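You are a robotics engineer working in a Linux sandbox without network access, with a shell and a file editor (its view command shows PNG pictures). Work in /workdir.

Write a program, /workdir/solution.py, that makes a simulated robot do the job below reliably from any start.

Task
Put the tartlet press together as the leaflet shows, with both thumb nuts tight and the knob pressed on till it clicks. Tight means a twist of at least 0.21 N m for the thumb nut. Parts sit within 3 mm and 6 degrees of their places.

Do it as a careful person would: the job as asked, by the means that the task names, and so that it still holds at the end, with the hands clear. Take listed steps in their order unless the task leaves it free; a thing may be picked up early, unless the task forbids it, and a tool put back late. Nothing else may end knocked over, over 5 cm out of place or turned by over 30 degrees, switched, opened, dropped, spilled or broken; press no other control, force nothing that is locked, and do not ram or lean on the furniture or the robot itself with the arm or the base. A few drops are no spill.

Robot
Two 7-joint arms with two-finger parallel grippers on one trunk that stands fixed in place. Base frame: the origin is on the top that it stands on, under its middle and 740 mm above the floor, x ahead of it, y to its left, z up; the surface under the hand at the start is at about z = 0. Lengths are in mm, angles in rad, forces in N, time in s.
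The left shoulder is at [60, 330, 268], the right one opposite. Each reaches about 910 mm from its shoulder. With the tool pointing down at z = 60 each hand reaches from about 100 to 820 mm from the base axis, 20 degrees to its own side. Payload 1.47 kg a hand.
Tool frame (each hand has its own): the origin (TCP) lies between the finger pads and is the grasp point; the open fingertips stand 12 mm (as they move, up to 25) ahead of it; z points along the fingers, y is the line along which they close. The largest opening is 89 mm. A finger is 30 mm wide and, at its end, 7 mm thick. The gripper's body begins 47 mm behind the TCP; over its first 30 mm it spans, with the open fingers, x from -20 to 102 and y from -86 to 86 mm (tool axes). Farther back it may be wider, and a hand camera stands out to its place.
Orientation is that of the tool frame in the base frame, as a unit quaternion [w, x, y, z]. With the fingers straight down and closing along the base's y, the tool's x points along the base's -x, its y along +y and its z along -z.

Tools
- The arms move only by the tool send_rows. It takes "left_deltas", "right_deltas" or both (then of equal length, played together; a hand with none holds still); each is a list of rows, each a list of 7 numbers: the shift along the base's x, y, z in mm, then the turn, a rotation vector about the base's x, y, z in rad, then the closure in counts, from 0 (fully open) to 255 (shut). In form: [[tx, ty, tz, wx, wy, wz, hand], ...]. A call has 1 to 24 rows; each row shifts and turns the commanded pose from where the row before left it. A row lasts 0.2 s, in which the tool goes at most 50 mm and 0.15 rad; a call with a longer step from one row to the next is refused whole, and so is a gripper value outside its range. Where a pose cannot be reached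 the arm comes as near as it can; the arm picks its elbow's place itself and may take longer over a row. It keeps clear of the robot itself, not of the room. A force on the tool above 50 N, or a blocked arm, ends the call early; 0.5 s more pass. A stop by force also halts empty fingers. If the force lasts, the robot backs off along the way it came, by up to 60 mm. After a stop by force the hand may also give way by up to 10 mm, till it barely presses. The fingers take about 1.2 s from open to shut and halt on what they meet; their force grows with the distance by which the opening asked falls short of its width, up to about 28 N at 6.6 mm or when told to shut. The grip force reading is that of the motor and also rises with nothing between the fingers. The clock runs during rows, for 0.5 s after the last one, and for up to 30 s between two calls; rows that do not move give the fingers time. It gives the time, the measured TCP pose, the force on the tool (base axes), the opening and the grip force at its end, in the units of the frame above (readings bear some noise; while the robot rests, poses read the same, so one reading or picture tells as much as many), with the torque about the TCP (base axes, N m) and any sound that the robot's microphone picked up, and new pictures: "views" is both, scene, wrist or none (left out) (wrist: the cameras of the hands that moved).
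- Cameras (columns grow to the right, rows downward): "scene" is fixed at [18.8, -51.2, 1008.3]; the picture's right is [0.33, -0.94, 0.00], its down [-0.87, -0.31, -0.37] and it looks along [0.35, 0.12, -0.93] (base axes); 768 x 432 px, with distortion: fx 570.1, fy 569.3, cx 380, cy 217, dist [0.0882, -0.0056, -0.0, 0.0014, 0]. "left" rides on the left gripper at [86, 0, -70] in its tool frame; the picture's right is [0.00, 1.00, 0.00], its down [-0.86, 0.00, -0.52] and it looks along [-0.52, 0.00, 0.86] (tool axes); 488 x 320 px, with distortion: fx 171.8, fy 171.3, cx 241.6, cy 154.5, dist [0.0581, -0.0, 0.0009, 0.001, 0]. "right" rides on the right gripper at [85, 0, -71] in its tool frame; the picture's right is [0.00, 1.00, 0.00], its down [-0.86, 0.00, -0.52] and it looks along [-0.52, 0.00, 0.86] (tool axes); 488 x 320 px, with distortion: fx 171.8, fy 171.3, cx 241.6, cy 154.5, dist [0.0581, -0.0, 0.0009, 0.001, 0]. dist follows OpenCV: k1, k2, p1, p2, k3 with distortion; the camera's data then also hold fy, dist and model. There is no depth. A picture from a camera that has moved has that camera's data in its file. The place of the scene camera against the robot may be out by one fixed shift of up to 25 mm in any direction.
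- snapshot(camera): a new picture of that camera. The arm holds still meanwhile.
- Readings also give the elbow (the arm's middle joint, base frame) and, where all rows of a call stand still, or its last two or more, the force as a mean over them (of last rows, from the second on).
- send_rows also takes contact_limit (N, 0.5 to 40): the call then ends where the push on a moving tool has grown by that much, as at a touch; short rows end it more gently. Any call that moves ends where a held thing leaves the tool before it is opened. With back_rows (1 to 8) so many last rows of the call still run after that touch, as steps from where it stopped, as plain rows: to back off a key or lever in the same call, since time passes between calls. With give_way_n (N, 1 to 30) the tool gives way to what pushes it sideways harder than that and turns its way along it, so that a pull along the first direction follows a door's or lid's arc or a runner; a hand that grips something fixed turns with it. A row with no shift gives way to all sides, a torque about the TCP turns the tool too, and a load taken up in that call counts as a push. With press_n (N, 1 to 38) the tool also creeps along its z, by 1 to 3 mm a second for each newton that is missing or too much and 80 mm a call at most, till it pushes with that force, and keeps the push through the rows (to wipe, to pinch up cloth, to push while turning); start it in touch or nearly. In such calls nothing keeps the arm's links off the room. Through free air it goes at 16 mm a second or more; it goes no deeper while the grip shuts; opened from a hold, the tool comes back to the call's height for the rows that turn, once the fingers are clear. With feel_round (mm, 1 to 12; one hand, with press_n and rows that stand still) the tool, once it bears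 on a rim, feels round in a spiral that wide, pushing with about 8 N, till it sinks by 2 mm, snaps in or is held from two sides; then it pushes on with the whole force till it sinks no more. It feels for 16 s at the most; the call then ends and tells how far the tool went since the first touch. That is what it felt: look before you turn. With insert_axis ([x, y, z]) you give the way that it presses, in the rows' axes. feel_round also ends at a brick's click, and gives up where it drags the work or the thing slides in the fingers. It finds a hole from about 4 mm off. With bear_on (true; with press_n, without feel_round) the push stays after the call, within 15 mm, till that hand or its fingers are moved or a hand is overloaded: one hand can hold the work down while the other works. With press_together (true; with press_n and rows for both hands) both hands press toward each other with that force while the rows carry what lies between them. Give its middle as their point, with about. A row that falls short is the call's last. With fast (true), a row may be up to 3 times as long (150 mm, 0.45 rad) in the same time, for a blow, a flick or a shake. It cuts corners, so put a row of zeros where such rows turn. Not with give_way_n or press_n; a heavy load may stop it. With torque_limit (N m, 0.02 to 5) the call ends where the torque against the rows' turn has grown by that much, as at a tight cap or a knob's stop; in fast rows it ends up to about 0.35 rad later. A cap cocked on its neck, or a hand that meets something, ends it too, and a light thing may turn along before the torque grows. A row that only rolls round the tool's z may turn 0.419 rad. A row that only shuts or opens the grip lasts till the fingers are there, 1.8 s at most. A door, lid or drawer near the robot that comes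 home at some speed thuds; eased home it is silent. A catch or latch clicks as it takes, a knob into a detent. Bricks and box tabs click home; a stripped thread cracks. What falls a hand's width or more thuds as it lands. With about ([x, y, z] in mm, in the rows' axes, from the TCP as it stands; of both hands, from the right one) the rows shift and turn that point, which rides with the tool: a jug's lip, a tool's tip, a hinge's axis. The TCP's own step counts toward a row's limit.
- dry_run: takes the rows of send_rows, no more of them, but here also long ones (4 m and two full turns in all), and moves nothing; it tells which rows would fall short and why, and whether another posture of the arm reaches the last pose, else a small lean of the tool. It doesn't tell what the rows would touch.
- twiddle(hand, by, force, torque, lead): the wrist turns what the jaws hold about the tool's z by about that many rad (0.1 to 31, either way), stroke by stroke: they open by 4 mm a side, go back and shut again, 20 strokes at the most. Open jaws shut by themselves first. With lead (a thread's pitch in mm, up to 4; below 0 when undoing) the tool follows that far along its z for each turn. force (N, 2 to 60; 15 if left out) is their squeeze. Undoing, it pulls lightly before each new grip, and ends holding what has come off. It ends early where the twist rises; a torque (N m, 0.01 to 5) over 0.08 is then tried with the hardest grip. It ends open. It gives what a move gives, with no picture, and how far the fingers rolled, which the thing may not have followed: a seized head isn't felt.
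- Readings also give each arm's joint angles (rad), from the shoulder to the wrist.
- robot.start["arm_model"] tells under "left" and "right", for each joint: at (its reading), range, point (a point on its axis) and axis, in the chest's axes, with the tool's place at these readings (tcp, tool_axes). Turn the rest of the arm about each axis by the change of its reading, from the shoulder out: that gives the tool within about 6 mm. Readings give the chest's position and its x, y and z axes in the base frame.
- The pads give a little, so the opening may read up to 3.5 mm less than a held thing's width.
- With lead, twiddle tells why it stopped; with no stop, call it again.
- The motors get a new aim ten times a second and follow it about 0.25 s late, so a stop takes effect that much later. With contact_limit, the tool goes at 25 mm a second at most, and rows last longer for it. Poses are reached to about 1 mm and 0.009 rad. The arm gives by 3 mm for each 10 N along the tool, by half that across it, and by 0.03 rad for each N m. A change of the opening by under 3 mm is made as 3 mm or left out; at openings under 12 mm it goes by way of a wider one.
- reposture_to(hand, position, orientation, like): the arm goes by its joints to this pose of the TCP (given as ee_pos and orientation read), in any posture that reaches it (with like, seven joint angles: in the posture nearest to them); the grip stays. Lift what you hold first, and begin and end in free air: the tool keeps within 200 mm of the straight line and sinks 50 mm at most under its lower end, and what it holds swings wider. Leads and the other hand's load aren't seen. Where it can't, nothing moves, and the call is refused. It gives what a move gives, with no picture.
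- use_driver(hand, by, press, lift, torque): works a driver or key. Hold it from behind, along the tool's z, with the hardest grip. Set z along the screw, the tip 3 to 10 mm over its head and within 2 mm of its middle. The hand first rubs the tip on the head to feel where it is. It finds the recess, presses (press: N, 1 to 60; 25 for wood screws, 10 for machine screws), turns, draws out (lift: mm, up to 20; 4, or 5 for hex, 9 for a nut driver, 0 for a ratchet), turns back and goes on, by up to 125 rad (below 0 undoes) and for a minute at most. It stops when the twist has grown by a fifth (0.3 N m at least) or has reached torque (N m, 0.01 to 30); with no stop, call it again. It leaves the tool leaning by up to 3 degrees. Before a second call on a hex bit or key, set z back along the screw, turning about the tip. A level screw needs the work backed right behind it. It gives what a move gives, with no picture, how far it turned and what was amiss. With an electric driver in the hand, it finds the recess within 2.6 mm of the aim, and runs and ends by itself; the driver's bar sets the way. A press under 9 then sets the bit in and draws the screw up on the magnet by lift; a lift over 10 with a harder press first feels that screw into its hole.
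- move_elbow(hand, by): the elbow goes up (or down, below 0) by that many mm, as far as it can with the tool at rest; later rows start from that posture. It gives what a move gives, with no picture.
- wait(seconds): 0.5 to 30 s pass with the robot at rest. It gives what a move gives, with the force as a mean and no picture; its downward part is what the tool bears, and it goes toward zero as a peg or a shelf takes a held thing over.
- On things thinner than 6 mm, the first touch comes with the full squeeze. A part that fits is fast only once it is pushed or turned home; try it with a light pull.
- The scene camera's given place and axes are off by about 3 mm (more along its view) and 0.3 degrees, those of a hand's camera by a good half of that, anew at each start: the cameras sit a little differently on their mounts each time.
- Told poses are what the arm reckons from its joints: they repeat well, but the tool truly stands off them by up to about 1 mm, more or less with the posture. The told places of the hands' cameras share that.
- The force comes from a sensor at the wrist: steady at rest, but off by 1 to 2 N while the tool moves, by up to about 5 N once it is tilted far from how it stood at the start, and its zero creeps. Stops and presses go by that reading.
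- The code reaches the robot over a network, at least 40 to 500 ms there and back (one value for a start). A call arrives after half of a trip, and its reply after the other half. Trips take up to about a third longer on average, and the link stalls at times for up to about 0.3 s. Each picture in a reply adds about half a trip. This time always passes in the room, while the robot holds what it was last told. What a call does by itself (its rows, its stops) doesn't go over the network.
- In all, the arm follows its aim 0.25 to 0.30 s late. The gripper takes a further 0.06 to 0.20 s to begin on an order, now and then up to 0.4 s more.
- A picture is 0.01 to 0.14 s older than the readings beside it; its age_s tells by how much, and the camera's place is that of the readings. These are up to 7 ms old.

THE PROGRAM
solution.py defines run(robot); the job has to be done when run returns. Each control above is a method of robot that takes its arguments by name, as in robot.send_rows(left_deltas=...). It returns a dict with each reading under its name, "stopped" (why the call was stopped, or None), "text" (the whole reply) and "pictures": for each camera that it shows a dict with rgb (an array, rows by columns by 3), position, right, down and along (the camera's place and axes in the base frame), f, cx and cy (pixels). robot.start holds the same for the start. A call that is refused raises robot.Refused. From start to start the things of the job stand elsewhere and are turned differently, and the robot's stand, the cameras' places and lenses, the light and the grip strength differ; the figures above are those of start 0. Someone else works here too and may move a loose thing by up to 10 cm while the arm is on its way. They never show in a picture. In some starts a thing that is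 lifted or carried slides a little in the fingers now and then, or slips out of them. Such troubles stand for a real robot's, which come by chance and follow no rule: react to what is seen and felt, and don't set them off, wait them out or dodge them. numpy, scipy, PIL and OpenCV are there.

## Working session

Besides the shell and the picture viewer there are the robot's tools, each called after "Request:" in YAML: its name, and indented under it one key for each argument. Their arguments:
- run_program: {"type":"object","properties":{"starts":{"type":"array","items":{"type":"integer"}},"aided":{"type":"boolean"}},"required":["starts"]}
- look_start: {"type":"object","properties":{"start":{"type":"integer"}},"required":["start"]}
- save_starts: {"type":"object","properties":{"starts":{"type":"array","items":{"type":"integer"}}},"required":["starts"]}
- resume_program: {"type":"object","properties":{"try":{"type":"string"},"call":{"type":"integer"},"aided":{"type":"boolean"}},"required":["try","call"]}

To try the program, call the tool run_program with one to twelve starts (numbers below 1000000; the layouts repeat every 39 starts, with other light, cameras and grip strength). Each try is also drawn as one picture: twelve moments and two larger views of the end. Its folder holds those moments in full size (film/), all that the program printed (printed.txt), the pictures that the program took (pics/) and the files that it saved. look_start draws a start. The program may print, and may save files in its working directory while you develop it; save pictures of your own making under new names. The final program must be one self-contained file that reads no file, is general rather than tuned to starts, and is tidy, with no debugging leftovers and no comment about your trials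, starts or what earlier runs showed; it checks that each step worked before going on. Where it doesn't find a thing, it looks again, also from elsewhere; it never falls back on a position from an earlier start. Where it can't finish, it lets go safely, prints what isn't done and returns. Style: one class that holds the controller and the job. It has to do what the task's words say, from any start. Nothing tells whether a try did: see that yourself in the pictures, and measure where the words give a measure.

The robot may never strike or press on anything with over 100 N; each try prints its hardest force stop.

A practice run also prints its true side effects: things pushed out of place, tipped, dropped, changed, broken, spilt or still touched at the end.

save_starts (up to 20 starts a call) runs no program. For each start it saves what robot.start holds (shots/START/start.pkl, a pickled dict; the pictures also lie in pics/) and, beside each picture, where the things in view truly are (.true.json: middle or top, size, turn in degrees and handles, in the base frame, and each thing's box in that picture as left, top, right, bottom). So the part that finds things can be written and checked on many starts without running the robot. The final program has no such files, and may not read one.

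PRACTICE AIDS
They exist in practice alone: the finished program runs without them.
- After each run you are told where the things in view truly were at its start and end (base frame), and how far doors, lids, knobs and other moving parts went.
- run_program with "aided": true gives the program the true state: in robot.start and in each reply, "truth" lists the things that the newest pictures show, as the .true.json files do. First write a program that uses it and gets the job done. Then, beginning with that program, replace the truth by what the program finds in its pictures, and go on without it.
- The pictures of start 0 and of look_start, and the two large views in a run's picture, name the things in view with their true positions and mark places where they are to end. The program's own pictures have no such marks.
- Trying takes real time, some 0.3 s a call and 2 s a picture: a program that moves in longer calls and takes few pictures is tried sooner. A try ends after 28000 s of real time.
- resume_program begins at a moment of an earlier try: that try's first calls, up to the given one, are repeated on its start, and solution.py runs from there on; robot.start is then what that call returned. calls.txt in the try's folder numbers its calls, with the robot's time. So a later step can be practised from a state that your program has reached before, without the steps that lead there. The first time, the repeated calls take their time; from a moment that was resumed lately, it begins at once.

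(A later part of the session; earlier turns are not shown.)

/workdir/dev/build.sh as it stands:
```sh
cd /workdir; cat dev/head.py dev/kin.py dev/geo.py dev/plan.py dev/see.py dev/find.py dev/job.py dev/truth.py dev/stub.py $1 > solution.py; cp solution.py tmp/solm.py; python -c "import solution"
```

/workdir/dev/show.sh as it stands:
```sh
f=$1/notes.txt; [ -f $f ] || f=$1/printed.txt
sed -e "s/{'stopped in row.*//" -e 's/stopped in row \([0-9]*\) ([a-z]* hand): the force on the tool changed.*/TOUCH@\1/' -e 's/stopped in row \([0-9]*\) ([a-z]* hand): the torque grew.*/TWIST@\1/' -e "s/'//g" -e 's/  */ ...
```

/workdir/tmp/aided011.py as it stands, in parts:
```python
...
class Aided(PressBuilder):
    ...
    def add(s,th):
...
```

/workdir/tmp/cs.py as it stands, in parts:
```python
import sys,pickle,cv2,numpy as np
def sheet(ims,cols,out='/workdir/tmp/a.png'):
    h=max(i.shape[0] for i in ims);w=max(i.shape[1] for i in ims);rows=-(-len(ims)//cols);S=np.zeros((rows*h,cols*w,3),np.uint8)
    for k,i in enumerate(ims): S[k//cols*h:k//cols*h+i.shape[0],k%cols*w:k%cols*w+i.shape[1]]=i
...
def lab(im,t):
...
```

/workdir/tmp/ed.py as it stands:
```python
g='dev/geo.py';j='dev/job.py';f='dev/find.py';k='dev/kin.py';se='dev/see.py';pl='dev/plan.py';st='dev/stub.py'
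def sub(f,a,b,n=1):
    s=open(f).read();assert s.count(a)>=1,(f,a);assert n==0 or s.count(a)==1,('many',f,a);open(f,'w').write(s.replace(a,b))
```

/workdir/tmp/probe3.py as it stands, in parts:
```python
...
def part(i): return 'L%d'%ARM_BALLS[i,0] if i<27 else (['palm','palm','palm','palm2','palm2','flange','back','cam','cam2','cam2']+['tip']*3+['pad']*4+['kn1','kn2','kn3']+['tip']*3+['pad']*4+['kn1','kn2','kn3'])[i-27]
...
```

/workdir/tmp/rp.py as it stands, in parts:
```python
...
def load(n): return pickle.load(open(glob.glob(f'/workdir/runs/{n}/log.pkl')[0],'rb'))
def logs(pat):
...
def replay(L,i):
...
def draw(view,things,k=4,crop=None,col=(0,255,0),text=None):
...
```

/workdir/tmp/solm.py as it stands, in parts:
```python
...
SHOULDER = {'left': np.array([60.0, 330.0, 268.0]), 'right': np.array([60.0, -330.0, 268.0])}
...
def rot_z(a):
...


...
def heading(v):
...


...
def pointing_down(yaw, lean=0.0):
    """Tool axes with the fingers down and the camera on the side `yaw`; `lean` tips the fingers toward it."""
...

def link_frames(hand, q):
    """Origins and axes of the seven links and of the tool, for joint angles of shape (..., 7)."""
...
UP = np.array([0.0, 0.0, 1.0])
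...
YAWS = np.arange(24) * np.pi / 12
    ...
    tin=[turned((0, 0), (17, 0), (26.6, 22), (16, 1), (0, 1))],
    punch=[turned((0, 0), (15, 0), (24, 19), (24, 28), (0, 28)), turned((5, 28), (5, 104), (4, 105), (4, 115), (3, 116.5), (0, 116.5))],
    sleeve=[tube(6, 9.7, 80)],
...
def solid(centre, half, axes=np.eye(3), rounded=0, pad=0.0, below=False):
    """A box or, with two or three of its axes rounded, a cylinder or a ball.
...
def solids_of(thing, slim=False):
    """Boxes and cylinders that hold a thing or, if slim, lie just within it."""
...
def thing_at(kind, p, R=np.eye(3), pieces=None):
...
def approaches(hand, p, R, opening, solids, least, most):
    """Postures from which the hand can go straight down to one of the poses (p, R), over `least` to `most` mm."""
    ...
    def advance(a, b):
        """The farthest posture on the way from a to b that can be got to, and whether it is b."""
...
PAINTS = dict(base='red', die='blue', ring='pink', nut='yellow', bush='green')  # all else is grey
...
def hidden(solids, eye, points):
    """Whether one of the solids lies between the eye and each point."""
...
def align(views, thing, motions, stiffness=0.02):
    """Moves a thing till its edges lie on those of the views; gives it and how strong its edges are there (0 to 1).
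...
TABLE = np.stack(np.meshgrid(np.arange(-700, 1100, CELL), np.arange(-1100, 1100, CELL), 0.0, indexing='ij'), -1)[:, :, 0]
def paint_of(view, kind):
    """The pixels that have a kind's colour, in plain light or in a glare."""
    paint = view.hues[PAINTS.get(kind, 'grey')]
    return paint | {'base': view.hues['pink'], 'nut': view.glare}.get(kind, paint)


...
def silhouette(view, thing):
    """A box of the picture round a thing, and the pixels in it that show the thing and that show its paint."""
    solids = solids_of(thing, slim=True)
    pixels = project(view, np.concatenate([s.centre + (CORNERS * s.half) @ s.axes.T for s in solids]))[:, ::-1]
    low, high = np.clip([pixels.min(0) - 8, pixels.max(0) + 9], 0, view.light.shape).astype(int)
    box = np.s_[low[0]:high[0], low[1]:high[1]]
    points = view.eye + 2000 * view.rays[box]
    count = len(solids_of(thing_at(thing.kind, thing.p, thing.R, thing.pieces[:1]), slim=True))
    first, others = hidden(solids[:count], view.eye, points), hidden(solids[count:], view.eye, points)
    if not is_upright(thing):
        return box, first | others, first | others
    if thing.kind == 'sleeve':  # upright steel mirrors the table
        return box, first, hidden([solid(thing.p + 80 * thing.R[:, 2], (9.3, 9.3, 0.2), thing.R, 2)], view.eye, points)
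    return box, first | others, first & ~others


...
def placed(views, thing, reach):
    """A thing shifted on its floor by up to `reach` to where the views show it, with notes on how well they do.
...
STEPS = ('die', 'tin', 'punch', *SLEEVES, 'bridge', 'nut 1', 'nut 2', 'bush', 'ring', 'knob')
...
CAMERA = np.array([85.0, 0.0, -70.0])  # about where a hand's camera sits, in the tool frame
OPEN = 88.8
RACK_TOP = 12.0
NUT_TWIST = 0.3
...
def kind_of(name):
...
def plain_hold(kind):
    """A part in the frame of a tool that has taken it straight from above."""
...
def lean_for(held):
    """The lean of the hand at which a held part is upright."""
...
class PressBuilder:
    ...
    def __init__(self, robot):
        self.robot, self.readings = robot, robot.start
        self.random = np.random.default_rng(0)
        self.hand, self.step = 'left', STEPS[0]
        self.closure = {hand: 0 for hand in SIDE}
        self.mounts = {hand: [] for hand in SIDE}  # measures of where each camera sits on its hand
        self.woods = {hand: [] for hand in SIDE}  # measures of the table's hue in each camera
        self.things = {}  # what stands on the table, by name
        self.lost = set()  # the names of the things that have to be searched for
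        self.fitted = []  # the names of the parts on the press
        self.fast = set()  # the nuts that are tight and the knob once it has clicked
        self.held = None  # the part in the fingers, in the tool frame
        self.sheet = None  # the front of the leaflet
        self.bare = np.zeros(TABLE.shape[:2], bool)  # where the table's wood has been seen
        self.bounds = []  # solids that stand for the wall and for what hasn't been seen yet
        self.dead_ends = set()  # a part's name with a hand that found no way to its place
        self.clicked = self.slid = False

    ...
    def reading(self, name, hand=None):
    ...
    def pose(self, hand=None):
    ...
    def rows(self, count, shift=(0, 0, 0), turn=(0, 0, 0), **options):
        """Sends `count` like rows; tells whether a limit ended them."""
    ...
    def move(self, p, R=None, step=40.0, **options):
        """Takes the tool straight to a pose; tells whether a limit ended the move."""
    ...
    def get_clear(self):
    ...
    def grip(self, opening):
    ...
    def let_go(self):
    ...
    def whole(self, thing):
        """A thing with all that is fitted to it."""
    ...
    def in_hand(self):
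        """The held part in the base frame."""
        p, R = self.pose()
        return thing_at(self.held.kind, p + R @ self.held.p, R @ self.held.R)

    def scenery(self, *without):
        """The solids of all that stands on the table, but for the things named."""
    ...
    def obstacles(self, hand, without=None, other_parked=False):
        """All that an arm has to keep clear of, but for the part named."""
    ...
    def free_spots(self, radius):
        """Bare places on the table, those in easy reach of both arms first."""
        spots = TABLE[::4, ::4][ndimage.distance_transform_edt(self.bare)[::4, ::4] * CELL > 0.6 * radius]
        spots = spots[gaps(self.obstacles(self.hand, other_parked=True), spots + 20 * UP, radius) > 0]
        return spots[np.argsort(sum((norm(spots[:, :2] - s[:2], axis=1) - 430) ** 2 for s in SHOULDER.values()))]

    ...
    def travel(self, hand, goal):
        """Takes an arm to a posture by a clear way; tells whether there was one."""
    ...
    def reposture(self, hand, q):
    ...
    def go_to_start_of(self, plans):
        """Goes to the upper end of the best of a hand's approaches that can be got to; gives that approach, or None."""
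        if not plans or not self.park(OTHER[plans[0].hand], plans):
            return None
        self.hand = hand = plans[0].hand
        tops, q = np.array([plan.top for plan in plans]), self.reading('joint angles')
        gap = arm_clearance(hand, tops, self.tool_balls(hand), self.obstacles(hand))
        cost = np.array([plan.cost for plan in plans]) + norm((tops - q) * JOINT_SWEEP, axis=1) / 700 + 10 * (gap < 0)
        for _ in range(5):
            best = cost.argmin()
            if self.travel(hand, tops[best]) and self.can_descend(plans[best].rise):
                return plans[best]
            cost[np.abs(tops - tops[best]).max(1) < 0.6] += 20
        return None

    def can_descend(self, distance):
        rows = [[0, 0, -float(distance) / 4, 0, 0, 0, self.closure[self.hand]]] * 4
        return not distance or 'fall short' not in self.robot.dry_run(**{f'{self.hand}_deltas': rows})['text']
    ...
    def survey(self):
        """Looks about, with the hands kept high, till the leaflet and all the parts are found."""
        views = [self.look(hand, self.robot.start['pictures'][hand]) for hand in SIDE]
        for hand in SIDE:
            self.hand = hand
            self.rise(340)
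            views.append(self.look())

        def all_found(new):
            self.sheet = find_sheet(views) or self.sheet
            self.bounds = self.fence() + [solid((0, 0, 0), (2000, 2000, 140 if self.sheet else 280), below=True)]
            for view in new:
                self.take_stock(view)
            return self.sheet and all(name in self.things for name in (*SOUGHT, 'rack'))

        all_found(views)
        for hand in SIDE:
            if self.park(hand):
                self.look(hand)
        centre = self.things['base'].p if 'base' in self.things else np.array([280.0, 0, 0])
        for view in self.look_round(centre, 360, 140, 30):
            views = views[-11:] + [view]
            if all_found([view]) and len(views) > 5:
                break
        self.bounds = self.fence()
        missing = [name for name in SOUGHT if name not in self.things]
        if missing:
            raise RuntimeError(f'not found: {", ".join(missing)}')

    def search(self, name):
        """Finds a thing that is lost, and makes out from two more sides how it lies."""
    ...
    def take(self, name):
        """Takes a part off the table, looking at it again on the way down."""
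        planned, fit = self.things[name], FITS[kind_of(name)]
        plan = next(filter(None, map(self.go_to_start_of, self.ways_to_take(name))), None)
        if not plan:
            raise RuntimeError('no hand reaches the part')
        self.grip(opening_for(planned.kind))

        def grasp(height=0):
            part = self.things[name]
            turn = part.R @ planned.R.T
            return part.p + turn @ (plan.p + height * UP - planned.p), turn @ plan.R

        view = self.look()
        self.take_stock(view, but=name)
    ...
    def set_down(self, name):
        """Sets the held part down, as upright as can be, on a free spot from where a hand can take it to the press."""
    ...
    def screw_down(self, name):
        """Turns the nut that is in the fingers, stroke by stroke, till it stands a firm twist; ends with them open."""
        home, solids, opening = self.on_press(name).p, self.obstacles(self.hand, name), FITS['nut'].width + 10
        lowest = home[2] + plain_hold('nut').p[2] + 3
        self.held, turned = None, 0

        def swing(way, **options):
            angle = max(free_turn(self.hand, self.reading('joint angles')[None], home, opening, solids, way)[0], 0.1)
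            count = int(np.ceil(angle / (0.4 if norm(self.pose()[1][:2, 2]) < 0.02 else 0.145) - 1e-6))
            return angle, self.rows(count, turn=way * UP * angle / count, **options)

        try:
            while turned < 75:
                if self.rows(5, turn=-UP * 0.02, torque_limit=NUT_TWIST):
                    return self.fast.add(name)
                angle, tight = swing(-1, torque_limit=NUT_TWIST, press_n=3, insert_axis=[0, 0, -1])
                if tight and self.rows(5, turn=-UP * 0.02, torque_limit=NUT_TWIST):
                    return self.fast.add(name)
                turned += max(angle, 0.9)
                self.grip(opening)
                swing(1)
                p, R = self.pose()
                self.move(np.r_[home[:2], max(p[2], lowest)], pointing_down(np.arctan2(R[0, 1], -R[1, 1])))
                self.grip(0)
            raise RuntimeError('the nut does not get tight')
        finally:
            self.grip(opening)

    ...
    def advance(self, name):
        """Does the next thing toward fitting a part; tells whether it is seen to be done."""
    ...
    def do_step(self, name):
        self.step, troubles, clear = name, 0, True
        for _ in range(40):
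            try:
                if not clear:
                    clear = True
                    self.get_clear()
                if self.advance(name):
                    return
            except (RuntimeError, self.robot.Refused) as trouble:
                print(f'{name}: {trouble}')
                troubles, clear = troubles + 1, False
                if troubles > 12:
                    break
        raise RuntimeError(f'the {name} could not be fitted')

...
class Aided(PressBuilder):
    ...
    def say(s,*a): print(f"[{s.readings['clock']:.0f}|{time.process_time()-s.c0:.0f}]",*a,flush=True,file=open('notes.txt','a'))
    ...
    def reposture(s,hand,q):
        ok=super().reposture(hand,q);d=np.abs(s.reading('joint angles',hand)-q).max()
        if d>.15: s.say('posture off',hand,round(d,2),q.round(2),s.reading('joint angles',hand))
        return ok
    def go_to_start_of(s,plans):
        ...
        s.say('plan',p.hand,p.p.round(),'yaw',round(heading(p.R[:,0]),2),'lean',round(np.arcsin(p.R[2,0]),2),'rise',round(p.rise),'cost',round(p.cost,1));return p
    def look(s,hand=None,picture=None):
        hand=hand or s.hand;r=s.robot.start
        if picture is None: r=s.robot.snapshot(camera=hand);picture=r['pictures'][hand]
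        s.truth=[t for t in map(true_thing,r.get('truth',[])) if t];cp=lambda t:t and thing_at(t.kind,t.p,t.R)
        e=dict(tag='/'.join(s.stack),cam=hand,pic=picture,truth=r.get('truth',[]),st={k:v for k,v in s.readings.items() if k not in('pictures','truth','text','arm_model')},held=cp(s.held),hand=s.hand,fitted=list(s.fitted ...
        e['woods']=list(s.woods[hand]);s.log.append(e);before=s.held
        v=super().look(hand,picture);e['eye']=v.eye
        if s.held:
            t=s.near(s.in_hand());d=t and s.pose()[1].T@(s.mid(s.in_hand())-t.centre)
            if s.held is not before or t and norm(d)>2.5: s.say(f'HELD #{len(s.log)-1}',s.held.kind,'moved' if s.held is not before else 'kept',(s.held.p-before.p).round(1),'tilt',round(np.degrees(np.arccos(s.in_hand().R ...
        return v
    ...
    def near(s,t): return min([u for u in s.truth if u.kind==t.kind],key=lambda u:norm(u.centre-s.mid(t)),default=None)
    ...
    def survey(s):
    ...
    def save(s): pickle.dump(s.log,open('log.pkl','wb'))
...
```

View /workdir/tmp/a.png

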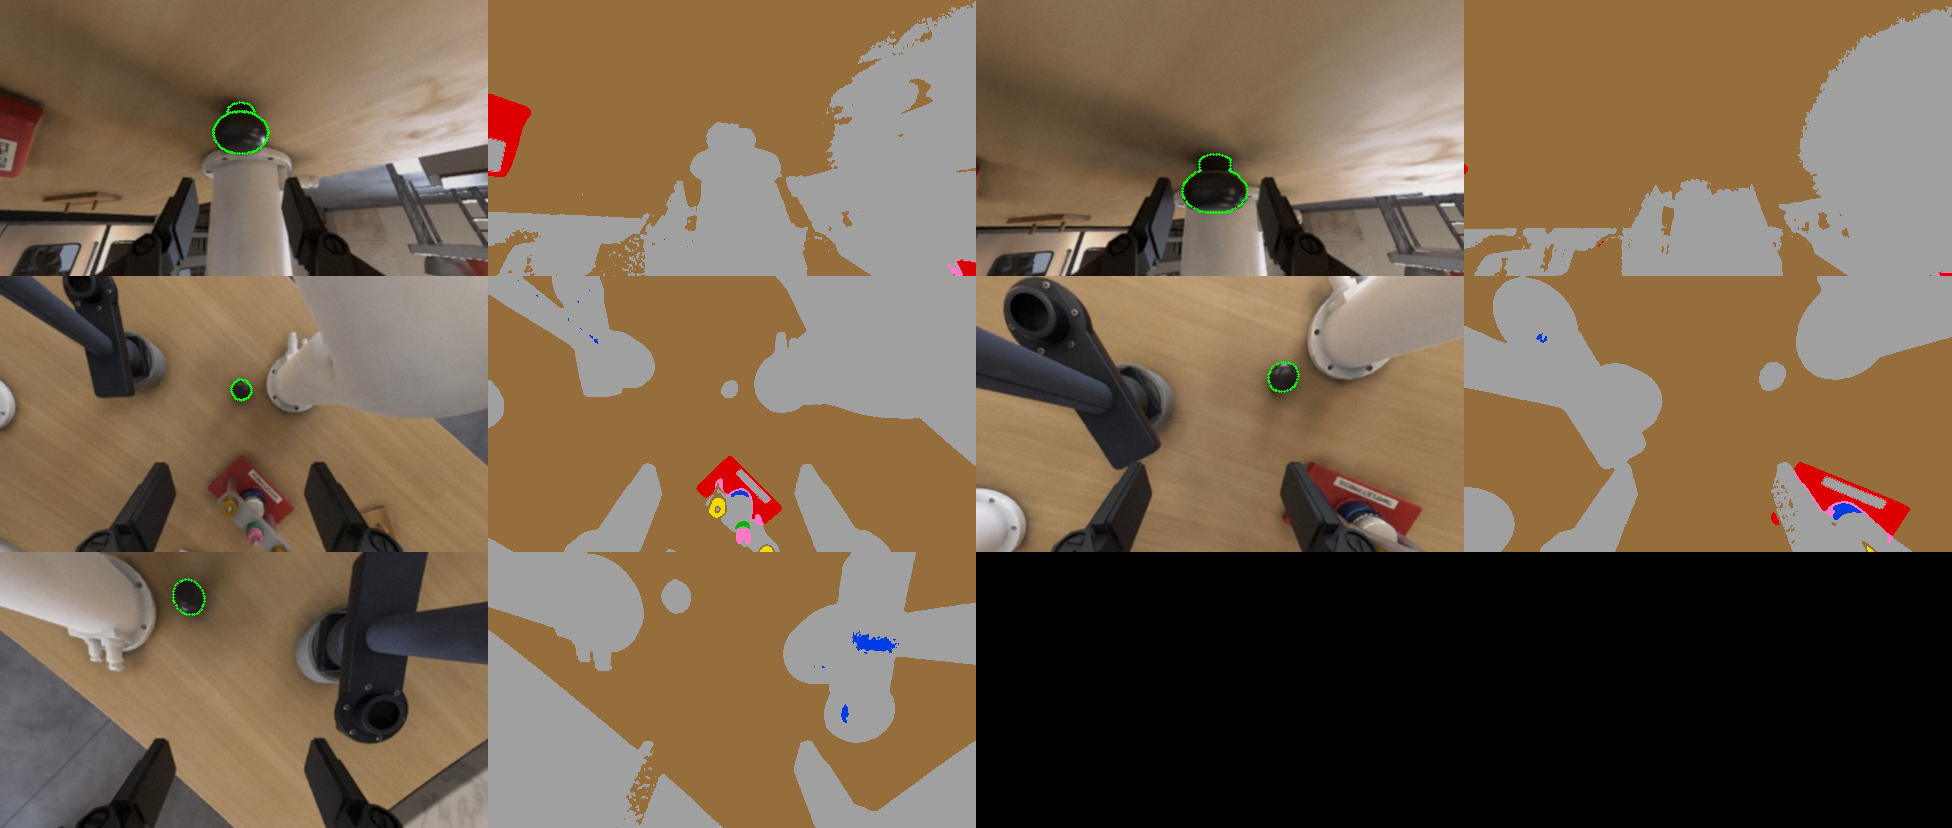

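```bash
cd /workdir && cat > tmp/sm.py <<'EOF'
import sys,re,glob,collections,numpy as np
D=collections.defaultdict(list);H=collections.defaultdict(list)
for f in sorted(glob.glob(f'/workdir/runs/{sys.argv[1]}/notes.txt')):
    n=f.split('/')[-2];T=open(f).read().splitlines();last=None
    for a,b in zip(T,T[1:]+['']):
        m=re.search(r'check #(\d+) (\w+)( \d)? z (\d+) err \[(.*?), (.*?)\]',a)
        if m: last=(m[2],np.hypot(float(m[5]),float(m[6])),n,m[1])
        if last and (re.search('>> fit',a) and last[0]!='base' or 'contact_limit' in a and last[0]=='base'): D[last[0]].append(last[1:]);last=None
        m=re.search(r'HOME #(\d+) (\w+)( \d)? (\w+) (\S+) shown (\S+) true (.*)',a)
        if m:
            tr=None if m[7]=='None' else np.abs(np.array(m[7].strip('[]').split(),float)).max()<4;H[m[2],tr].append(float(m[5]))
            if (m[4]=='True')!=bool(tr): print(n,a)
        if 'SURVEY' in a: print(n,re.sub(r'np.float64|array','',a).split('errs')[0],'max err',max([float(x) for x in re.findall(r'float64\((.*?)\)',a.split('errs')[1])]+[0]),'None' in a.split('errs')[1])
        if 'CRASH' in a or 'GAVE' in a: print(n,a)
for k,v in D.items(): a=np.array([x[0] for x in v]);print(k,len(a),'median',np.median(a).round(1),'worst',[(round(float(x[0]),1),x[1][4:],x[2]) for x in sorted(v)[::-1][:3]])
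print({k:(min(v) if k[1] else max(v)) for k,v in sorted(H.items(),key=str)})
EOF
python tmp/sm.py '015*'; grep -h HELD runs/015*/notes.txt | grep -v 'punch kept' | cut -d' ' -f3- | sed 's/  */ /g' | head -70
```

```text
015_start0 [32|12] SURVEY views 8 sheet (([-0.,  1.]), 0) missing []  max err 2.9 False
015_start22 [41|14] SURVEY views 9 sheet (([-0., -0.]), 0) missing []  max err 4.8 False
015_start26 [35|13] SURVEY views 9 sheet (([ 0., -1.]), 0) missing []  max err 2.6 False
015_start27 [37|12] SURVEY views 8 sheet (([-1., -0.]), 0) missing []  max err 3.3 False
015_start29 [87|26] SURVEY views 13 sheet (([1., 0.]), 0) missing []  max err 3.2 False
015_start30 [37|12] SURVEY views 8 sheet [] missing []  max err 2.6 False
015_start31 [108|31] SURVEY views 15 sheet (([1., 1.]), 0) missing []  max err 1.8 False
015_start36 [30|13] SURVEY views 8 sheet (([ 1., -2.]), 0) missing []  max err 3.2 False
015_start8 [44|15] SURVEY views 9 sheet (([-2.,  1.]), 0) missing []  max err 2.4 False
015_start9 [36|13] SURVEY views 8 sheet (([0., 1.]), 0) missing []  max err 4.3 False
die 12 median 0.6 worst [(1.2, 'start9', '10'), (1.0, 'start0', '10'), (0.9, 'start29', '21')]
base 115 median 0.8 worst [(3.4, 'start22', '51'), (2.3, 'start22', '63'), (2.2, 'start36', '35')]
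tin 10 median 1.4 worst [(1.7, 'start36', '21'), (1.7, 'start9', '16'), (1.4, 'start8', '23')]
punch 10 median 0.9 worst [(3.0, 'start22', '29'), (1.2, 'start30', '22'), (1.0, 'start8', '29')]
sleeve 19 median 1.0 worst [(4.4, 'start8', '47'), (1.8, 'start0', '28'), (1.7, 'start27', '34')]
bridge 9 median 0.8 worst [(2.5, 'start22', '49'), (1.1, 'start9', '40'), (1.1, 'start8', '67')]
nut 20 median 0.7 worst [(1.9, 'start27', '46'), (1.5, 'start22', '55'), (1.3, 'start22', '61')]
bush 10 median 0.7 worst [(1.0, 'start31', '83'), (0.9, 'start22', '67'), (0.8, 'start36', '63')]
ring 10 median 0.7 worst [(1.3, 'start9', '74'), (1.2, 'start27', '69'), (1.1, 'start8', '91')]
knob 9 median 0.9 worst [(1.4, 'start36', '75'), (1.3, 'start27', '75'), (0.9, 'start8', '97')]
{('bridge', np.True_): 0.71, ('bush', np.True_): 0.55, ('die', np.False_): 0.0, ('die', np.True_): 0.65, ('knob', np.False_): 0.15, ('knob', np.True_): 0.69, ('nut', np.False_): 0.0, ('nut', np.True_): 0.49, ('punch', np.True_): 0.75, ('ring', np.False_): 0.0, ('ring', np.True_): 0.61, ('sleeve', np.False_): 0.14, ('sleeve', np.True_): 0.55, ('tin', np.False_): 0.02, ('tin', np.True_): 0.65}
#24 punch moved [ 0.9 0. -2.4] tilt 1 | err [ 0.1 -0.3 -2.3] true tilt 0
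#30 sleeve kept [0. 0. 0.] tilt 0 | err [ 2.2 0.3 -1.4] true tilt 0
#31 punch moved [ 1.5 -0. -1.8] tilt 1 | err [-1.9 -0.3 -2.1] true tilt 0
#42 sleeve moved [ 1.3 0. 13.1] tilt 1 | err [-0.1 0.1 -3.2] true tilt 0
#43 sleeve kept [0. 0. 0.] tilt 0 | err [ 0.9 0.3 -3.5] true tilt 1
#44 sleeve moved [-1.6 0. 1.9] tilt 0 | err [-0.8 -0.1 -1.6] true tilt 1
#68 bush kept [0. 0. 0.] tilt 0 | err [-1.6 1.8 -0.7] true tilt 0
#24 punch moved [ 1.7 -0. -1.4] tilt 1 | err [-0.1 -0.3 -0.2] true tilt 0
#26 punch moved [1.3 0. 2.4] tilt 1 | err [-0.3 0.1 -3. ] true tilt 1
#34 punch moved [-8.8 0. -1.6] tilt 6 | err [ 2.4 0.5 -8.8] true tilt 10
#35 punch moved [-2. -0. 3.1] tilt 1 | err [ 2.4 -0.4 -5.4] true tilt 4
#51 punch moved [-4.3 0. -2. ] tilt 2 | err [ 1.4 0.2 -5.6] true tilt 4
#23 punch moved [ 1.7 0. -2.2] tilt 1 | err [-0.9 0.3 -2.2] true tilt 0
#35 sleeve kept [0. 0. 0.] tilt 0 | err [2. 0.6 1.6] true tilt 1
#66 ring moved [-0.1 0. 1.4] tilt 2 | err [-0.2 0.1 2.2] true tilt 0
#53 bridge moved [-0.2 0. 4.1] tilt 0 | err [-0.5 -0.4 1.1] true tilt 0
#82 knob moved [ 1.8 0. -2.2] tilt 1 | err [ 1.2 0.3 -1.4] true tilt 2
#83 knob kept [0. 0. 0.] tilt 0 | err [ 1.2 -0. -2.5] true tilt 2
#87 knob moved [ 0.2 0. -1.1] tilt 2 | err [ 0.4 -0.3 -1.5] true tilt 0
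#24 punch moved [ 0.9 0. -2.2] tilt 1 | err [-0.9 0.3 -1.5] true tilt 0
#72 knob moved [ 0.4 -0. -1. ] tilt 1 | err [-0.3 0.2 -1.7] true tilt 0
#18 die moved [-2.5 0. -0.9] tilt 1 | err [ 0.6 -0. -0.6] true tilt 2
#24 tin kept [0. 0. 0.] tilt 0 | err [ 2.8 -0.8 0.3] true tilt 0
#25 tin kept [0. 0. 0.] tilt 0 | err [ 2.6 -0.5 -0.1] true tilt 0
#48 bridge moved [-1.1 0. 11.7] tilt 0 | err [-0.1 -0.9 0.7] true tilt 1
#77 nut moved [-0.4 0. 3.5] tilt 2 | err [ 1.3 -0.2 -0.7] true tilt 0
#90 ring moved [-1.7 -0. -8. ] tilt 1 | err [ 0.3 -0.9 0.6] true tilt 1
#97 knob moved [ 0.6 0. -1.8] tilt 1 | err [ 0.3 0.8 -1.7] true tilt 0
#12 die moved [0.3 0. 4.6] tilt 1 | err [-1.7 -0.1 2.4] true tilt 2
#64 bush moved [-0.4 0. -1.9] tilt 2 | err [ 1.4 -0.1 -0.6] true tilt 0
#12 die moved [-0.9 0. -3.8] tilt 2 | err [ 5.7 -0.1 -3.4] true tilt 9
#13 die moved [-1.1 0. 0.8] tilt 2 | err [ 5.6 -0.3 -2.7] true tilt 7
#48 sleeve moved [-3. -0. -4.3] tilt 94 | err [-6.1 -1.6 -1.2] true tilt 104
#49 sleeve moved [1. 0. 9.8] tilt 4 | err [-3.8 -0.2 11.9] true tilt 10
#98 knob moved [ 0.1 0. -1.1] tilt 1 | err [-0.7 -0.6 -1.7] true tilt 0
#64 bush kept [0. 0. 0.] tilt 0 | err [1.2 0.7 2.1] true tilt 1
```

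```bash
cd /workdir && cat > tmp/e7.py <<'EOF'
from rp import *
ims=[]
for n,name,I in eval(sys.argv[1]):
    L=load(n)
    for i in I:
        b,v=replay(L,i);v.blockers=v.robot+b.scenery(name);t=b.in_hand() if name=='held' else b.whole(b.things[name])
        if name=='held': v.blockers=v.robot[:-len(solids_of(t))]
        else: t=placed([v],t,10).thing
        ims+=[draw(v,[t],4,200,text=f'{n} {i}')]
sheet(ims,4)
EOF
python tmp/e7.py "[('015_start8','tin',(16,17)),('015_start8','sleeve 1',(33,34,35,45,46,47))]"
```

```text
(no output)
```

View /workdir/tmp/a.png

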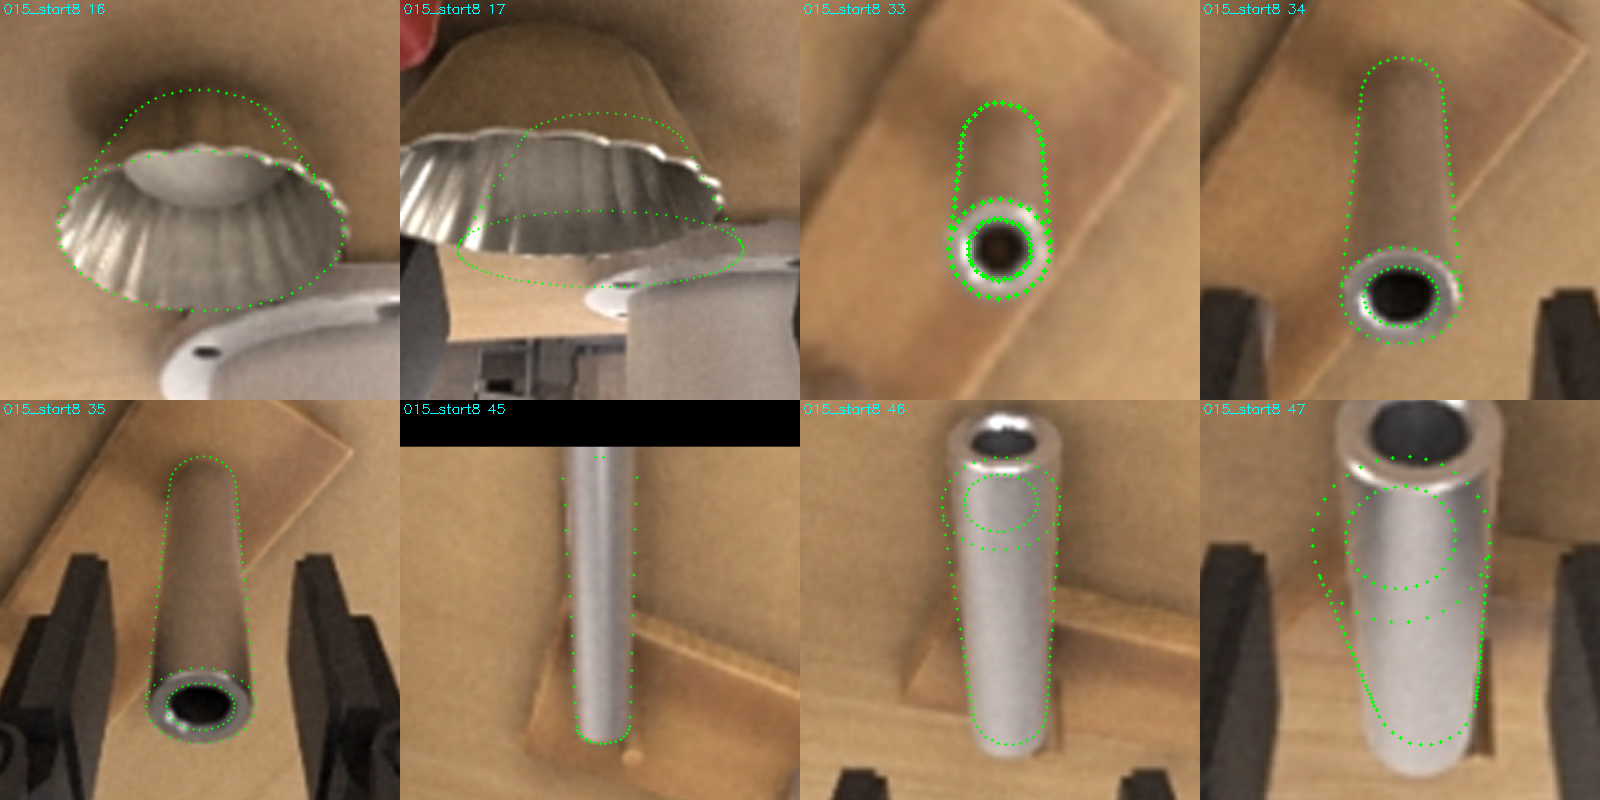

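```bash
cd /workdir && sh dev/show.sh runs/015_start22 | awk '/fit sleeve 2/{f=1} f' | head -30; echo; sh dev/show.sh runs/015_start31 | awk '/take nut 2/{f=1} f' | head -64; sh dev/show.sh runs/015_start22 | grep -B8 -A3 'check #51'
```

```text
[269|42] >> fit sleeve 2
[272|43] plan left [312. 157. 98.] yaw -1.57 lean 0.0 rise 171 cost 1.9
[272|43] HELD #42 sleeve moved [ 1.3 0. 13.1] tilt 1 | err [-0.1 0.1 -3.2] true tilt 0
[272|43] check #42 base z 270 err [-0.7, 1.4] yaw -0.2 NOT UPDATED
[273|44] HELD #43 sleeve kept [0. 0. 0.] tilt 0 | err [ 0.9 0.3 -3.5] true tilt 1
[273|44] check #43 base z 233 err [0.5, 0.9] yaw 0.2 
[279|44] {cl: 4} [313.2 159.2 214.3] F [ 0.3 0.1 -0.6] w 19.9 
[285|44] {pn: 6} [313.2 158.7 164.4] F [ 0.4 0.2 -0.4] w 19.9 
[286|44] {pn: 6} [313.1 158.8 159.6] F [ 0.3 0. -0.6] w 19.9 
[290|44] {pn: 6} [312.8 158.5 130.3] F [ 0.2 -0.2 -0.6] w 19.9 
[293|44] {pn: 6} [312.9 158.2 117.5] F [-0.1 0.3 -0.3] w 19.9 
[294|44] {pn: 6} [313.3 157.9 115.1] F [-1.6 0.6 4.9] w 19.9 
[296|44] {pn: 6} [313.3 157.9 115.1] F [-1.6 0.7 4.9] w 19.9 
[296|44] TROUBLE fit the part does not go in
[298|44] >> fit sleeve 2
[300|44] plan left [313. 159. 111.] yaw -1.57 lean 0.02 rise 171 cost 0.8
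[300|45] HELD #44 sleeve moved [-1.6 0. 1.9] tilt 0 | err [-0.8 -0.1 -1.6] true tilt 1
[300|45] check #44 base z 283 err [0.5, 0.9] yaw 0.2 NOT UPDATED
[301|45] check #45 base z 235 err [0.3, 1.1] yaw 0.0 
[307|45] {cl: 4} [313.2 158.5 216.7] F [ 0.5 0.5 -0.5] w 19.9 
[312|45] {pn: 6} [312.8 158.3 169.1] F [ 0.2 0.6 -0.3] w 19.9 
[313|45] {pn: 6} [312.9 158.7 166.3] F [ 0.4 0.4 -0.7] w 19.9 
[318|45] {pn: 6} [313. 158.2 125.6] F [ 0.4 0.7 -0.6] w 19.9 
[320|45] {pn: 6} [313.1 157.8 114.9] F [-2. 1. 5.7] w 19.9 
[324|46] check #46 base z 279 err [0.3, 1.1] yaw 0.0 NOT UPDATED
[324|46] HOME #46 sleeve 2 True 0.69 shown 0.84 true [-0.1 -0.7 0. ]
[324|46] >> take bridge
[327|46] plan left [ 262. -227. 27.] yaw -0.85 lean 0.0 rise 190 cost 0.3
[329|47] check #47 bridge z 217 err [1.9, 2.4] yaw 0.0 
[333|47] check #48 bridge z 72 err [1.4, 1.6] yaw 0.2 

[620|76] >> take nut 2
[641|81] plan right [-37. 91. 31.] yaw 1.83 lean -0.3 rise 190 cost 0.5
[644|81] check #63 nut 2 z 221 err [-0.6, 0.0] 
[648|81] check #64 nut 2 z 75 err [0.0, -0.6] 
[655|81] {cl: 4} [-36.4 89. 30.1] F [-0.7 -0.6 1.5] w 47.2 
[655|82] check #65 nut 2 z 30 err [-0.1, 0.9] 
[663|82] >> fit nut 2
[663|82] >> set_down nut 2
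[677|91] REFUSED it found no way there; nothing moved right [0.66, -0.38, 0.48, 2.05, 0.17, 1.03, -0.01] [0.54, -1.0, -0.16, 2.23, 0.52, 0.6, -0.14]
[697|94] plan right [-220. 4. 31.] yaw -2.62 lean -0.3 rise 150 cost -0.8
[703|94] {cl: 3} [-220.9 4.1 31.5] F [-0.7 -0.5 1. ] w 28.8 TOUCH@11
[707|94] >> take nut 2
[711|96] plan right [-220. 4. 27.] yaw -2.62 lean 0.0 rise 110 cost 3.7
[713|97] check #68 nut 2 z 138 err [-0.5, -0.7] 
[717|97] check #69 nut 2 z 72 err [0.5, -0.8] 
[723|97] {cl: 4} [-219.4 4.7 27.4] F [-0.3 -0.5 0.8] w 46.8 
[723|97] check #70 nut 2 z 27 err [0.2, -0.3] 
[730|97] >> fit nut 2
[737|102] {} [-264.1 -40.3 260.4] F [-1.6 -1.7 0.3] w 0.0 stopped (right hand): the held thing left the tool; the commanded pose is now the measured one {heard: thud, sto
[737|102] TROUBLE fit the part slipped out of the fingers
[737|102] >> search nut 2
[743|102] plan right [-402. 9. 300.] yaw 0.86 lean 0.4 rise 0 cost -0.8
[746|102] HOME #71 nut 2 False 0.0 shown 0.0 true [105.5 64.1 0. ]
[751|103] plan right [-214. 13. 190.] yaw 2.2 lean 0.4 rise 0 cost -0.2
[758|103] plan right [-331. 83. 190.] yaw 0.24 lean 0.4 rise 0 cost -0.5
[760|105] >> take nut 2
[768|108] plan right [-271. -2. 27.] yaw 1.83 lean 0.0 rise 190 cost 2.8
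[770|109] check #74 nut 2 z 218 err [-1.1, 0.1] 
[775|109] check #75 nut 2 z 72 err [-0.6, 0.6] 
[782|109] {cl: 4} [-270.2 -2.4 28.4] F [-0.5 -0.6 0.7] w 46.4 
[782|109] check #76 nut 2 z 28 err [-0.8, 0.7] 
[790|109] >> fit nut 2
[802|113] REFUSED it found no way there; nothing moved right [0.47, -0.06, 1.04, 0.61, 0.18, 0.63, -1.5] [0.55, 0.71, 0.61, 1.16, -0.39, 1.38, -2.55]
[806|113] plan right [448. 183. 144.] yaw -2.62 lean 0.0 rise 75 cost 1.9
[806|113] HELD #77 nut moved [-0.4 0. 3.5] tilt 2 | err [ 1.3 -0.2 -0.7] true tilt 0
[806|114] check #77 base z 220 err [0.1, -0.0] yaw -0.5 
[809|114] check #78 base z 174 err [0.1, -0.2] yaw -0.5 
[815|114] {cl: 4} [447.4 182.3 164. ] F [-1. -1.2 0.8] w 27.6 TOUCH@5
[960|117] {tq: 0.3} [447.6 182. 159. ] F [ 0.5 -0.3 3.8] w 0.0 stopped in row 5 (right hand): the held thing left the tool; the commanded pose is now the measured one 
[962|117] TROUBLE fit stopped in row 5 (right hand): the held thing left the tool; the commanded pose is now the measured one
[964|117] >> fasten_again nut 2
[968|120] plan right [448. 182. 144.] yaw -2.62 lean 0.0 rise 75 cost 1.9
[970|120] check #79 base z 219 err [0.5, -0.2] yaw -0.6 
[976|120] {cl: 4} [448.2 181.9 147.7] F [ 0.1 -1.1 1.2] w 38.9 
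[1025|122] {tq: 0.3, pn: 3} [447.8 182.2 146.8] F [ 0.3 -0.6 1.3] w 28.1 TWIST@6
[1026|122] {tq: 0.3} [447.9 182.1 146.8] F [ 0.1 -1.2 1.4] w 28.1 TWIST@2
[1030|122] check #80 base z 220 err [-0.3, -1.2] yaw -0.7 
[1030|122] HOME #80 nut 2 True 0.54 shown 0.93 true [0.3 0.3 0. ]
[1030|122] >> take bush
[1041|124] plan left [125. 55. 38.] yaw -0.26 lean 0.0 rise 190 cost 1.3
[1043|124] check #81 bush z 228 err [0.4, 0.4] 
[1048|125] check #82 bush z 83 err [0.5, -0.1] 
[1054|125] {cl: 4} [126.8 56. 39.6] F [ 0.3 0.7 -0.4] w 48.4 
[1054|125] check #83 bush z 40 err [1.0, 0.1] 
[1063|125] >> fit bush
[1065|125] plan left [501. 214. 143.] yaw 0.52 lean 0.01 rise 106 cost 0.2
[1065|126] check #84 base z 250 err [-0.8, 0.7] yaw -0.4 
[1068|127] check #85 base z 200 err [-0.8, -0.1] yaw -0.4 
[1076|127] {cl: 4} [500.6 214.7 162.8] F [ 0.6 0.4 -0.1] w 29.5 
[1079|127] {pn: 6} [501. 215.3 143.8] F [ 1. 0.6 -0.3] w 29.5 
[1082|127] check #86 base z 250 err [-1.1, 0.5] yaw -0.4 
[1082|127] HOME #86 bush True 0.73 shown 0.85 true [ 0.1 -0.5 0. ]
[1082|127] >> take ring
[1107|133] plan left [-142. -80. 27.] yaw 1.83 lean 0.0 rise 70 cost 8.1
[327|46] plan left [ 262. -227. 27.] yaw -0.85 lean 0.0 rise 190 cost 0.3
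[329|47] check #47 bridge z 217 err [1.9, 2.4] yaw 0.0 
[333|47] check #48 bridge z 72 err [1.4, 1.6] yaw 0.2 
[339|47] {cl: 4} [ 262.7 -230.6 27.7] F [0. 0.3 0.8] w 52.4 
[339|47] check #49 bridge z 28 err [1.8, 1.7] yaw 0.0 
[346|47] >> fit bridge
[349|47] plan left [355. 202. 128.] yaw 0.82 lean 0.0 rise 110 cost 0.1
[349|48] check #50 base z 238 err [0.3, 1.1] yaw 0.0 NOT UPDATED
[350|48] check #51 base z 190 err [-0.4, 3.4] yaw -0.2 
[357|48] {cl: 4} [354.7 203.9 152.2] F [ 0.5 0.4 -1.3] w 33.9 
[360|48] {pn: 6} [355.1 203. 139.6] F [ 0.1 -3.1 -0.3] w 33.9 
[362|48] {pn: 6} [354.7 202.6 131.9] F [ 0.6 -0.1 -1.5] w 33.9 
```

```bash
cd /workdir && cat > tmp/e8.py <<'EOF'
from rp import *
import solm,collections
D=collections.defaultdict(list);V=[]
for n,L in logs('015*'):
    for i,e in enumerate(L):
        if e['held'] and e['tag']=='fit' and not(L[i-1]['held'] and L[i-2]['held']):
            b,v=replay(L,i);p,R=b.pose();k=b.held.kind;part=b.in_hand();H={'punch':116.5}.get(k,part.pieces[0].outline[:,1].max())
            t=min([t for t in b.truth if t.kind==k],key=lambda t:norm(t.centre-p),default=None)
            if t and t.tilt<1: v.blockers=v.robot[:-len(solids_of(part))];V.append((k,v,thing_at(k,t.centre-UP*H/2,rot_z(heading(part.R[:,0]))),p,R))
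for grow in(0,.3,.6):
    D.clear()
    for k,v,t,p,R in V:
        t=thing_at(k,t.p,t.R,[SimpleNamespace(at=q.at,plan=q.plan,outline=q.outline+np.c_[(q.outline[:,0]>9.6)*grow,0*q.outline[:,0]]) for q in t.pieces]);tip=0.1*R[:,1]
        s,q=align([v],t,[(*R[:,0]*3,0,0,0),(*R[:,2]*11,0,0,0),(*np.cross(tip,t.p-p-18*R[:,2]),*tip)],.06);d=R.T@(s.p-t.p);D[k].append((d[0],d[2],q))
    print('grow',grow)
    for k,a in D.items(): print('  ',k,len(a),np.mean(a,0),np.std(a,0)[:2])
EOF
python tmp/e8.py
```

```text
grow 0
   die 16 [-0.66  0.25  0.64] [0.29 0.87]
   tin 16 [0.25 0.16 0.69] [0.35 0.97]
   punch 18 [ 0.19 -1.1   0.64] [1.   0.61]
   sleeve 28 [-0.4   0.55  0.66] [0.47 0.76]
   bridge 14 [-0.58  1.3   0.68] [0.55 0.57]
   nut 35 [-0.25  0.69  0.71] [0.21 0.65]
   bush 12 [-0.89  0.84  0.68] [0.27 1.07]
   ring 15 [-0.47  0.62  0.66] [0.19 1.22]
   knob 14 [-0.   -1.85  0.69] [0.22 0.55]
grow 0.3
   die 16 [-0.98  0.61  0.64] [0.36 0.98]
   tin 16 [0.09 0.39 0.69] [0.35 0.98]
   punch 18 [-0.47 -0.31  0.64] [1.06 0.74]
   sleeve 28 [-0.77  0.76  0.65] [0.49 0.63]
   bridge 14 [-0.58  1.3   0.68] [0.55 0.57]
   nut 35 [-0.5   1.01  0.7 ] [0.22 0.58]
   bush 12 [-0.95  1.04  0.68] [0.27 1.13]
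   ring 15 [-0.65  0.77  0.65] [0.26 1.15]
   knob 14 [-0.36 -1.44  0.69] [0.55 0.55]
grow 0.6
   die 16 [-1.27  0.96  0.63] [0.35 0.96]
   tin 16 [-0.25  0.8   0.69] [0.37 0.88]
   punch 18 [-1.27  0.75  0.64] [1.1  0.92]
   sleeve 28 [-0.96  0.82  0.64] [0.67 0.77]
   bridge 14 [-0.58  1.3   0.68] [0.55 0.57]
   nut 35 [-0.8   1.38  0.69] [0.25 0.65]
   bush 12 [-1.    1.26  0.66] [0.41 1.21]
   ring 15 [-0.8   0.91  0.64] [0.33 1.2 ]
   knob 14 [-0.08 -1.07  0.69] [0.91 0.49]
```

```bash
cd /workdir && python - <<'EOF'
import sys;sys.path[:0]=['tmp']
from ed import *
sub(g,"(15, 0), (24, 19), (24, 28), (0, 28))","(15.3, 0), (24.3, 19), (24.3, 28), (0, 28))")
sub(f,'''    """The pixels that have a kind's colour, in plain light or in a glare."""
    paint = view.hues[PAINTS.get(kind, 'grey')]
    return paint | {'base': view.hues['pink'], 'nut': view.glare}.get(kind, paint)''','''    """The pixels that have a kind's colour, in plain light, in a glare or in the shade."""
    paint = view.hues[PAINTS.get(kind, 'grey')]
    return paint | {'base': view.hues['pink'], 'nut': view.glare, 'knob': view.light < -1.2}.get(kind, paint)''')
sub(f,'''    if thing.kind == 'sleeve':  # upright steel mirrors the table
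        return box, first, hidden([solid(thing.p + 80 * thing.R[:, 2], (9.3, 9.3, 0.2), thing.R, 2)], view.eye, points)''','''    if thing.kind in ('sleeve', 'tin'):  # but for its top, upright steel mirrors the table
        radius, height = thing.pieces[0].outline.max(0) - (0.4, 0)
        return box, first, hidden([solid(thing.p + height * thing.R[:, 2], (radius, radius, 0.2), thing.R, 2)], view.eye, points)''')
sub(j,'''        for _ in range(5):
            height = self.in_hand().p[2]
            if height - drop < end + {'knob': 5, 'nut': 3}.get(kind, 3.3):
                return
            self.rows(int(min(height - end, 70) / 3) + 3, give_way_n=2, **down)
            if self.in_hand().p[2] > max(height - 2, end + drop + 5):
                self.rows(2, feel_round=5, **down)
        raise RuntimeError('the part does not go in')
''','''
        def short():
            return self.in_hand().p[2] - drop - end

        for _ in range(8):
            before = short()
            if before < (5 if kind == 'knob' else 3.2):
                return
            self.rows(int(min(before + drop, 70) / 3) + 3, give_way_n=2, **down)
            if short() > before - 1:
                self.rows(2, feel_round=5, **down)
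                if short() > before - 1:
                    break
        if short() > 9:  # less than that, with no way further in, is a part that has slid out in the fingers
            raise RuntimeError('the part does not go in')
''')
sub(j,"        lowest = home[2] + plain_hold('nut').p[2] + 3\n","        low = home + UP * (plain_hold('nut').p[2] + 3)\n")
sub(j,'''                p, R = self.pose()
                self.move(np.r_[home[:2], max(p[2], lowest)], pointing_down(np.arctan2(R[0, 1], -R[1, 1])))
''','''                self.move(low, pointing_down(heading(self.pose()[1][:, 1]) + np.pi / 2), step=8)
''')
sub(j,"torque_limit=NUT_TWIST, press_n=3,","torque_limit=NUT_TWIST, press_n=4,")
sub(j,"        return spots[np.argsort(sum((norm(spots[:, :2] - s[:2], axis=1) - 430) ** 2 for s in SHOULDER.values()))]","        return spots[np.argsort(norm(spots - MIDDLE, axis=1))]")
sub(j,"OPEN = 88.8\n","MIDDLE = np.array([320.0, 0.0, 0.0])  # of the room that both hands work in\nOPEN = 88.8\n")
sub(j,"else np.array([280.0, 0, 0])","else MIDDLE")
sub(j,'''        for _ in range(5):
            best = cost.argmin()''','''        side = rot_z(self.random.uniform(0, 2 * np.pi))[:, 0]  # after a trouble, the hand comes from another side
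        cost += min(self.troubles, 3) / 2 * np.array([plan.R[:, 0] @ side for plan in plans])
        for _ in range(5):
            best = cost.argmin()''')
sub(j,"        self.hand, self.step = 'left', STEPS[0]\n","        self.hand, self.step, self.troubles = 'left', STEPS[0], 0\n")
sub(j,"self.step, troubles, clear = name, 0, True","self.step, self.troubles, clear = name, 0, True")
sub(j,'''                troubles, clear = troubles + 1, False
                if troubles > 12:''','''                self.troubles, clear = self.troubles + 1, False
                if self.troubles > 12:''')
sub(j,'''        if not plan:
            raise RuntimeError('no hand reaches the part')''','''        if not plan:
            self.lost.add(name)
            raise RuntimeError('no hand reaches the part')''')
sub(st,"    def look(s,","""    def travel(s,hand,goal):
        s.trace=[];ok=super().travel(hand,goal)
        if s.held and hand==s.hand and s.trace:
            P=np.vstack(s.trace);d=cdist(P[:,:2],TABLE[s.bare][:,:2]).min(1).max()
            if P[:,2].max()>380 or d>70: s.say('CARRY top',P[:,2].max().round(),'off table',d.round(),'length',norm(np.diff(P,axis=0),axis=1).sum().round())
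        return ok
    def look(s,""")
sub(st,"        ok=super().reposture(hand,q);","        s.trace.append(link_frames(hand,np.linspace(s.reading('joint angles',hand),q,8))[7][0]);ok=super().reposture(hand,q);")
EOF
python - <<'EOF'
import numpy as np,sys
sys.path[:0]=['/workdir/tmp']
from solm import *
R=pointing_down(0.7);print(heading(R[:,1])+np.pi/2, np.arctan2(R[0,1],-R[1,1]))
EOF
cat > dev/x_drop.py <<'EOF'


class Dropper(Aided):
    def run(s):
        s.survey();rnd=np.random.default_rng(int(abs(s.things['base'].p[0])*7));names=['die','tin','punch','sleeve 1','bridge','nut 1','bush','ring','knob'];rnd.shuffle(names)
        for name in names:
            s.step,s.troubles,s.lost=name,0,set();t0=s.readings['clock']
            try:
                s.take(name)
                for spot in s.free_spots(110)[:30][rnd.permutation(30)]:
                    R=pointing_down(YAWS,rnd.choice([0,.3,.6,-.3,.9]));p=np.tile(spot+UP*rnd.uniform(150,240),(24,1))
                    if s.go_to_start_of(approaches(s.hand,p,R,60,s.obstacles(s.hand,other_parked=True),0,0)): break
                s.held=None;s.grip(OPEN);s.robot.wait(seconds=1.5);s.look();s.lost.add(name)
                s.say('DROPPED',name,[(t.centre.round().tolist(),t.tilt) for t in s.truth if t.kind==kind_of(name)])
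            except (RuntimeError,s.robot.Refused) as e:
                s.say('SKIP',name,e);s.get_clear()
                if not s.lost: continue
            clear=True;n=0
            for _ in range(30):
                try:
                    if not clear: clear=True;s.get_clear()
                    if s.held and abs(lean_for(s.held))<=.2:
                        s.look();t=s.near(s.in_hand());s.say('RESULT',name,'held; true tilt',t and t.tilt,'after',round(s.readings['clock']-t0),'s, troubles',s.troubles);s.set_down(name);break
                    s.advance(name)
                except (RuntimeError,s.robot.Refused) as e:
                    s.troubles+=1;clear=False
                    if s.troubles>5: s.say('RESULT',name,'FAILED',e);break
            else: s.say('RESULT',name,'FAILED endless')
            s.get_clear()
            if s.held: s.let_go()
            s.save()
Aided0,Aided=Aided,Dropper
EOF
sh dev/build.sh dev/x_drop.py
```

```text
0.6999999999999998 0.7
```

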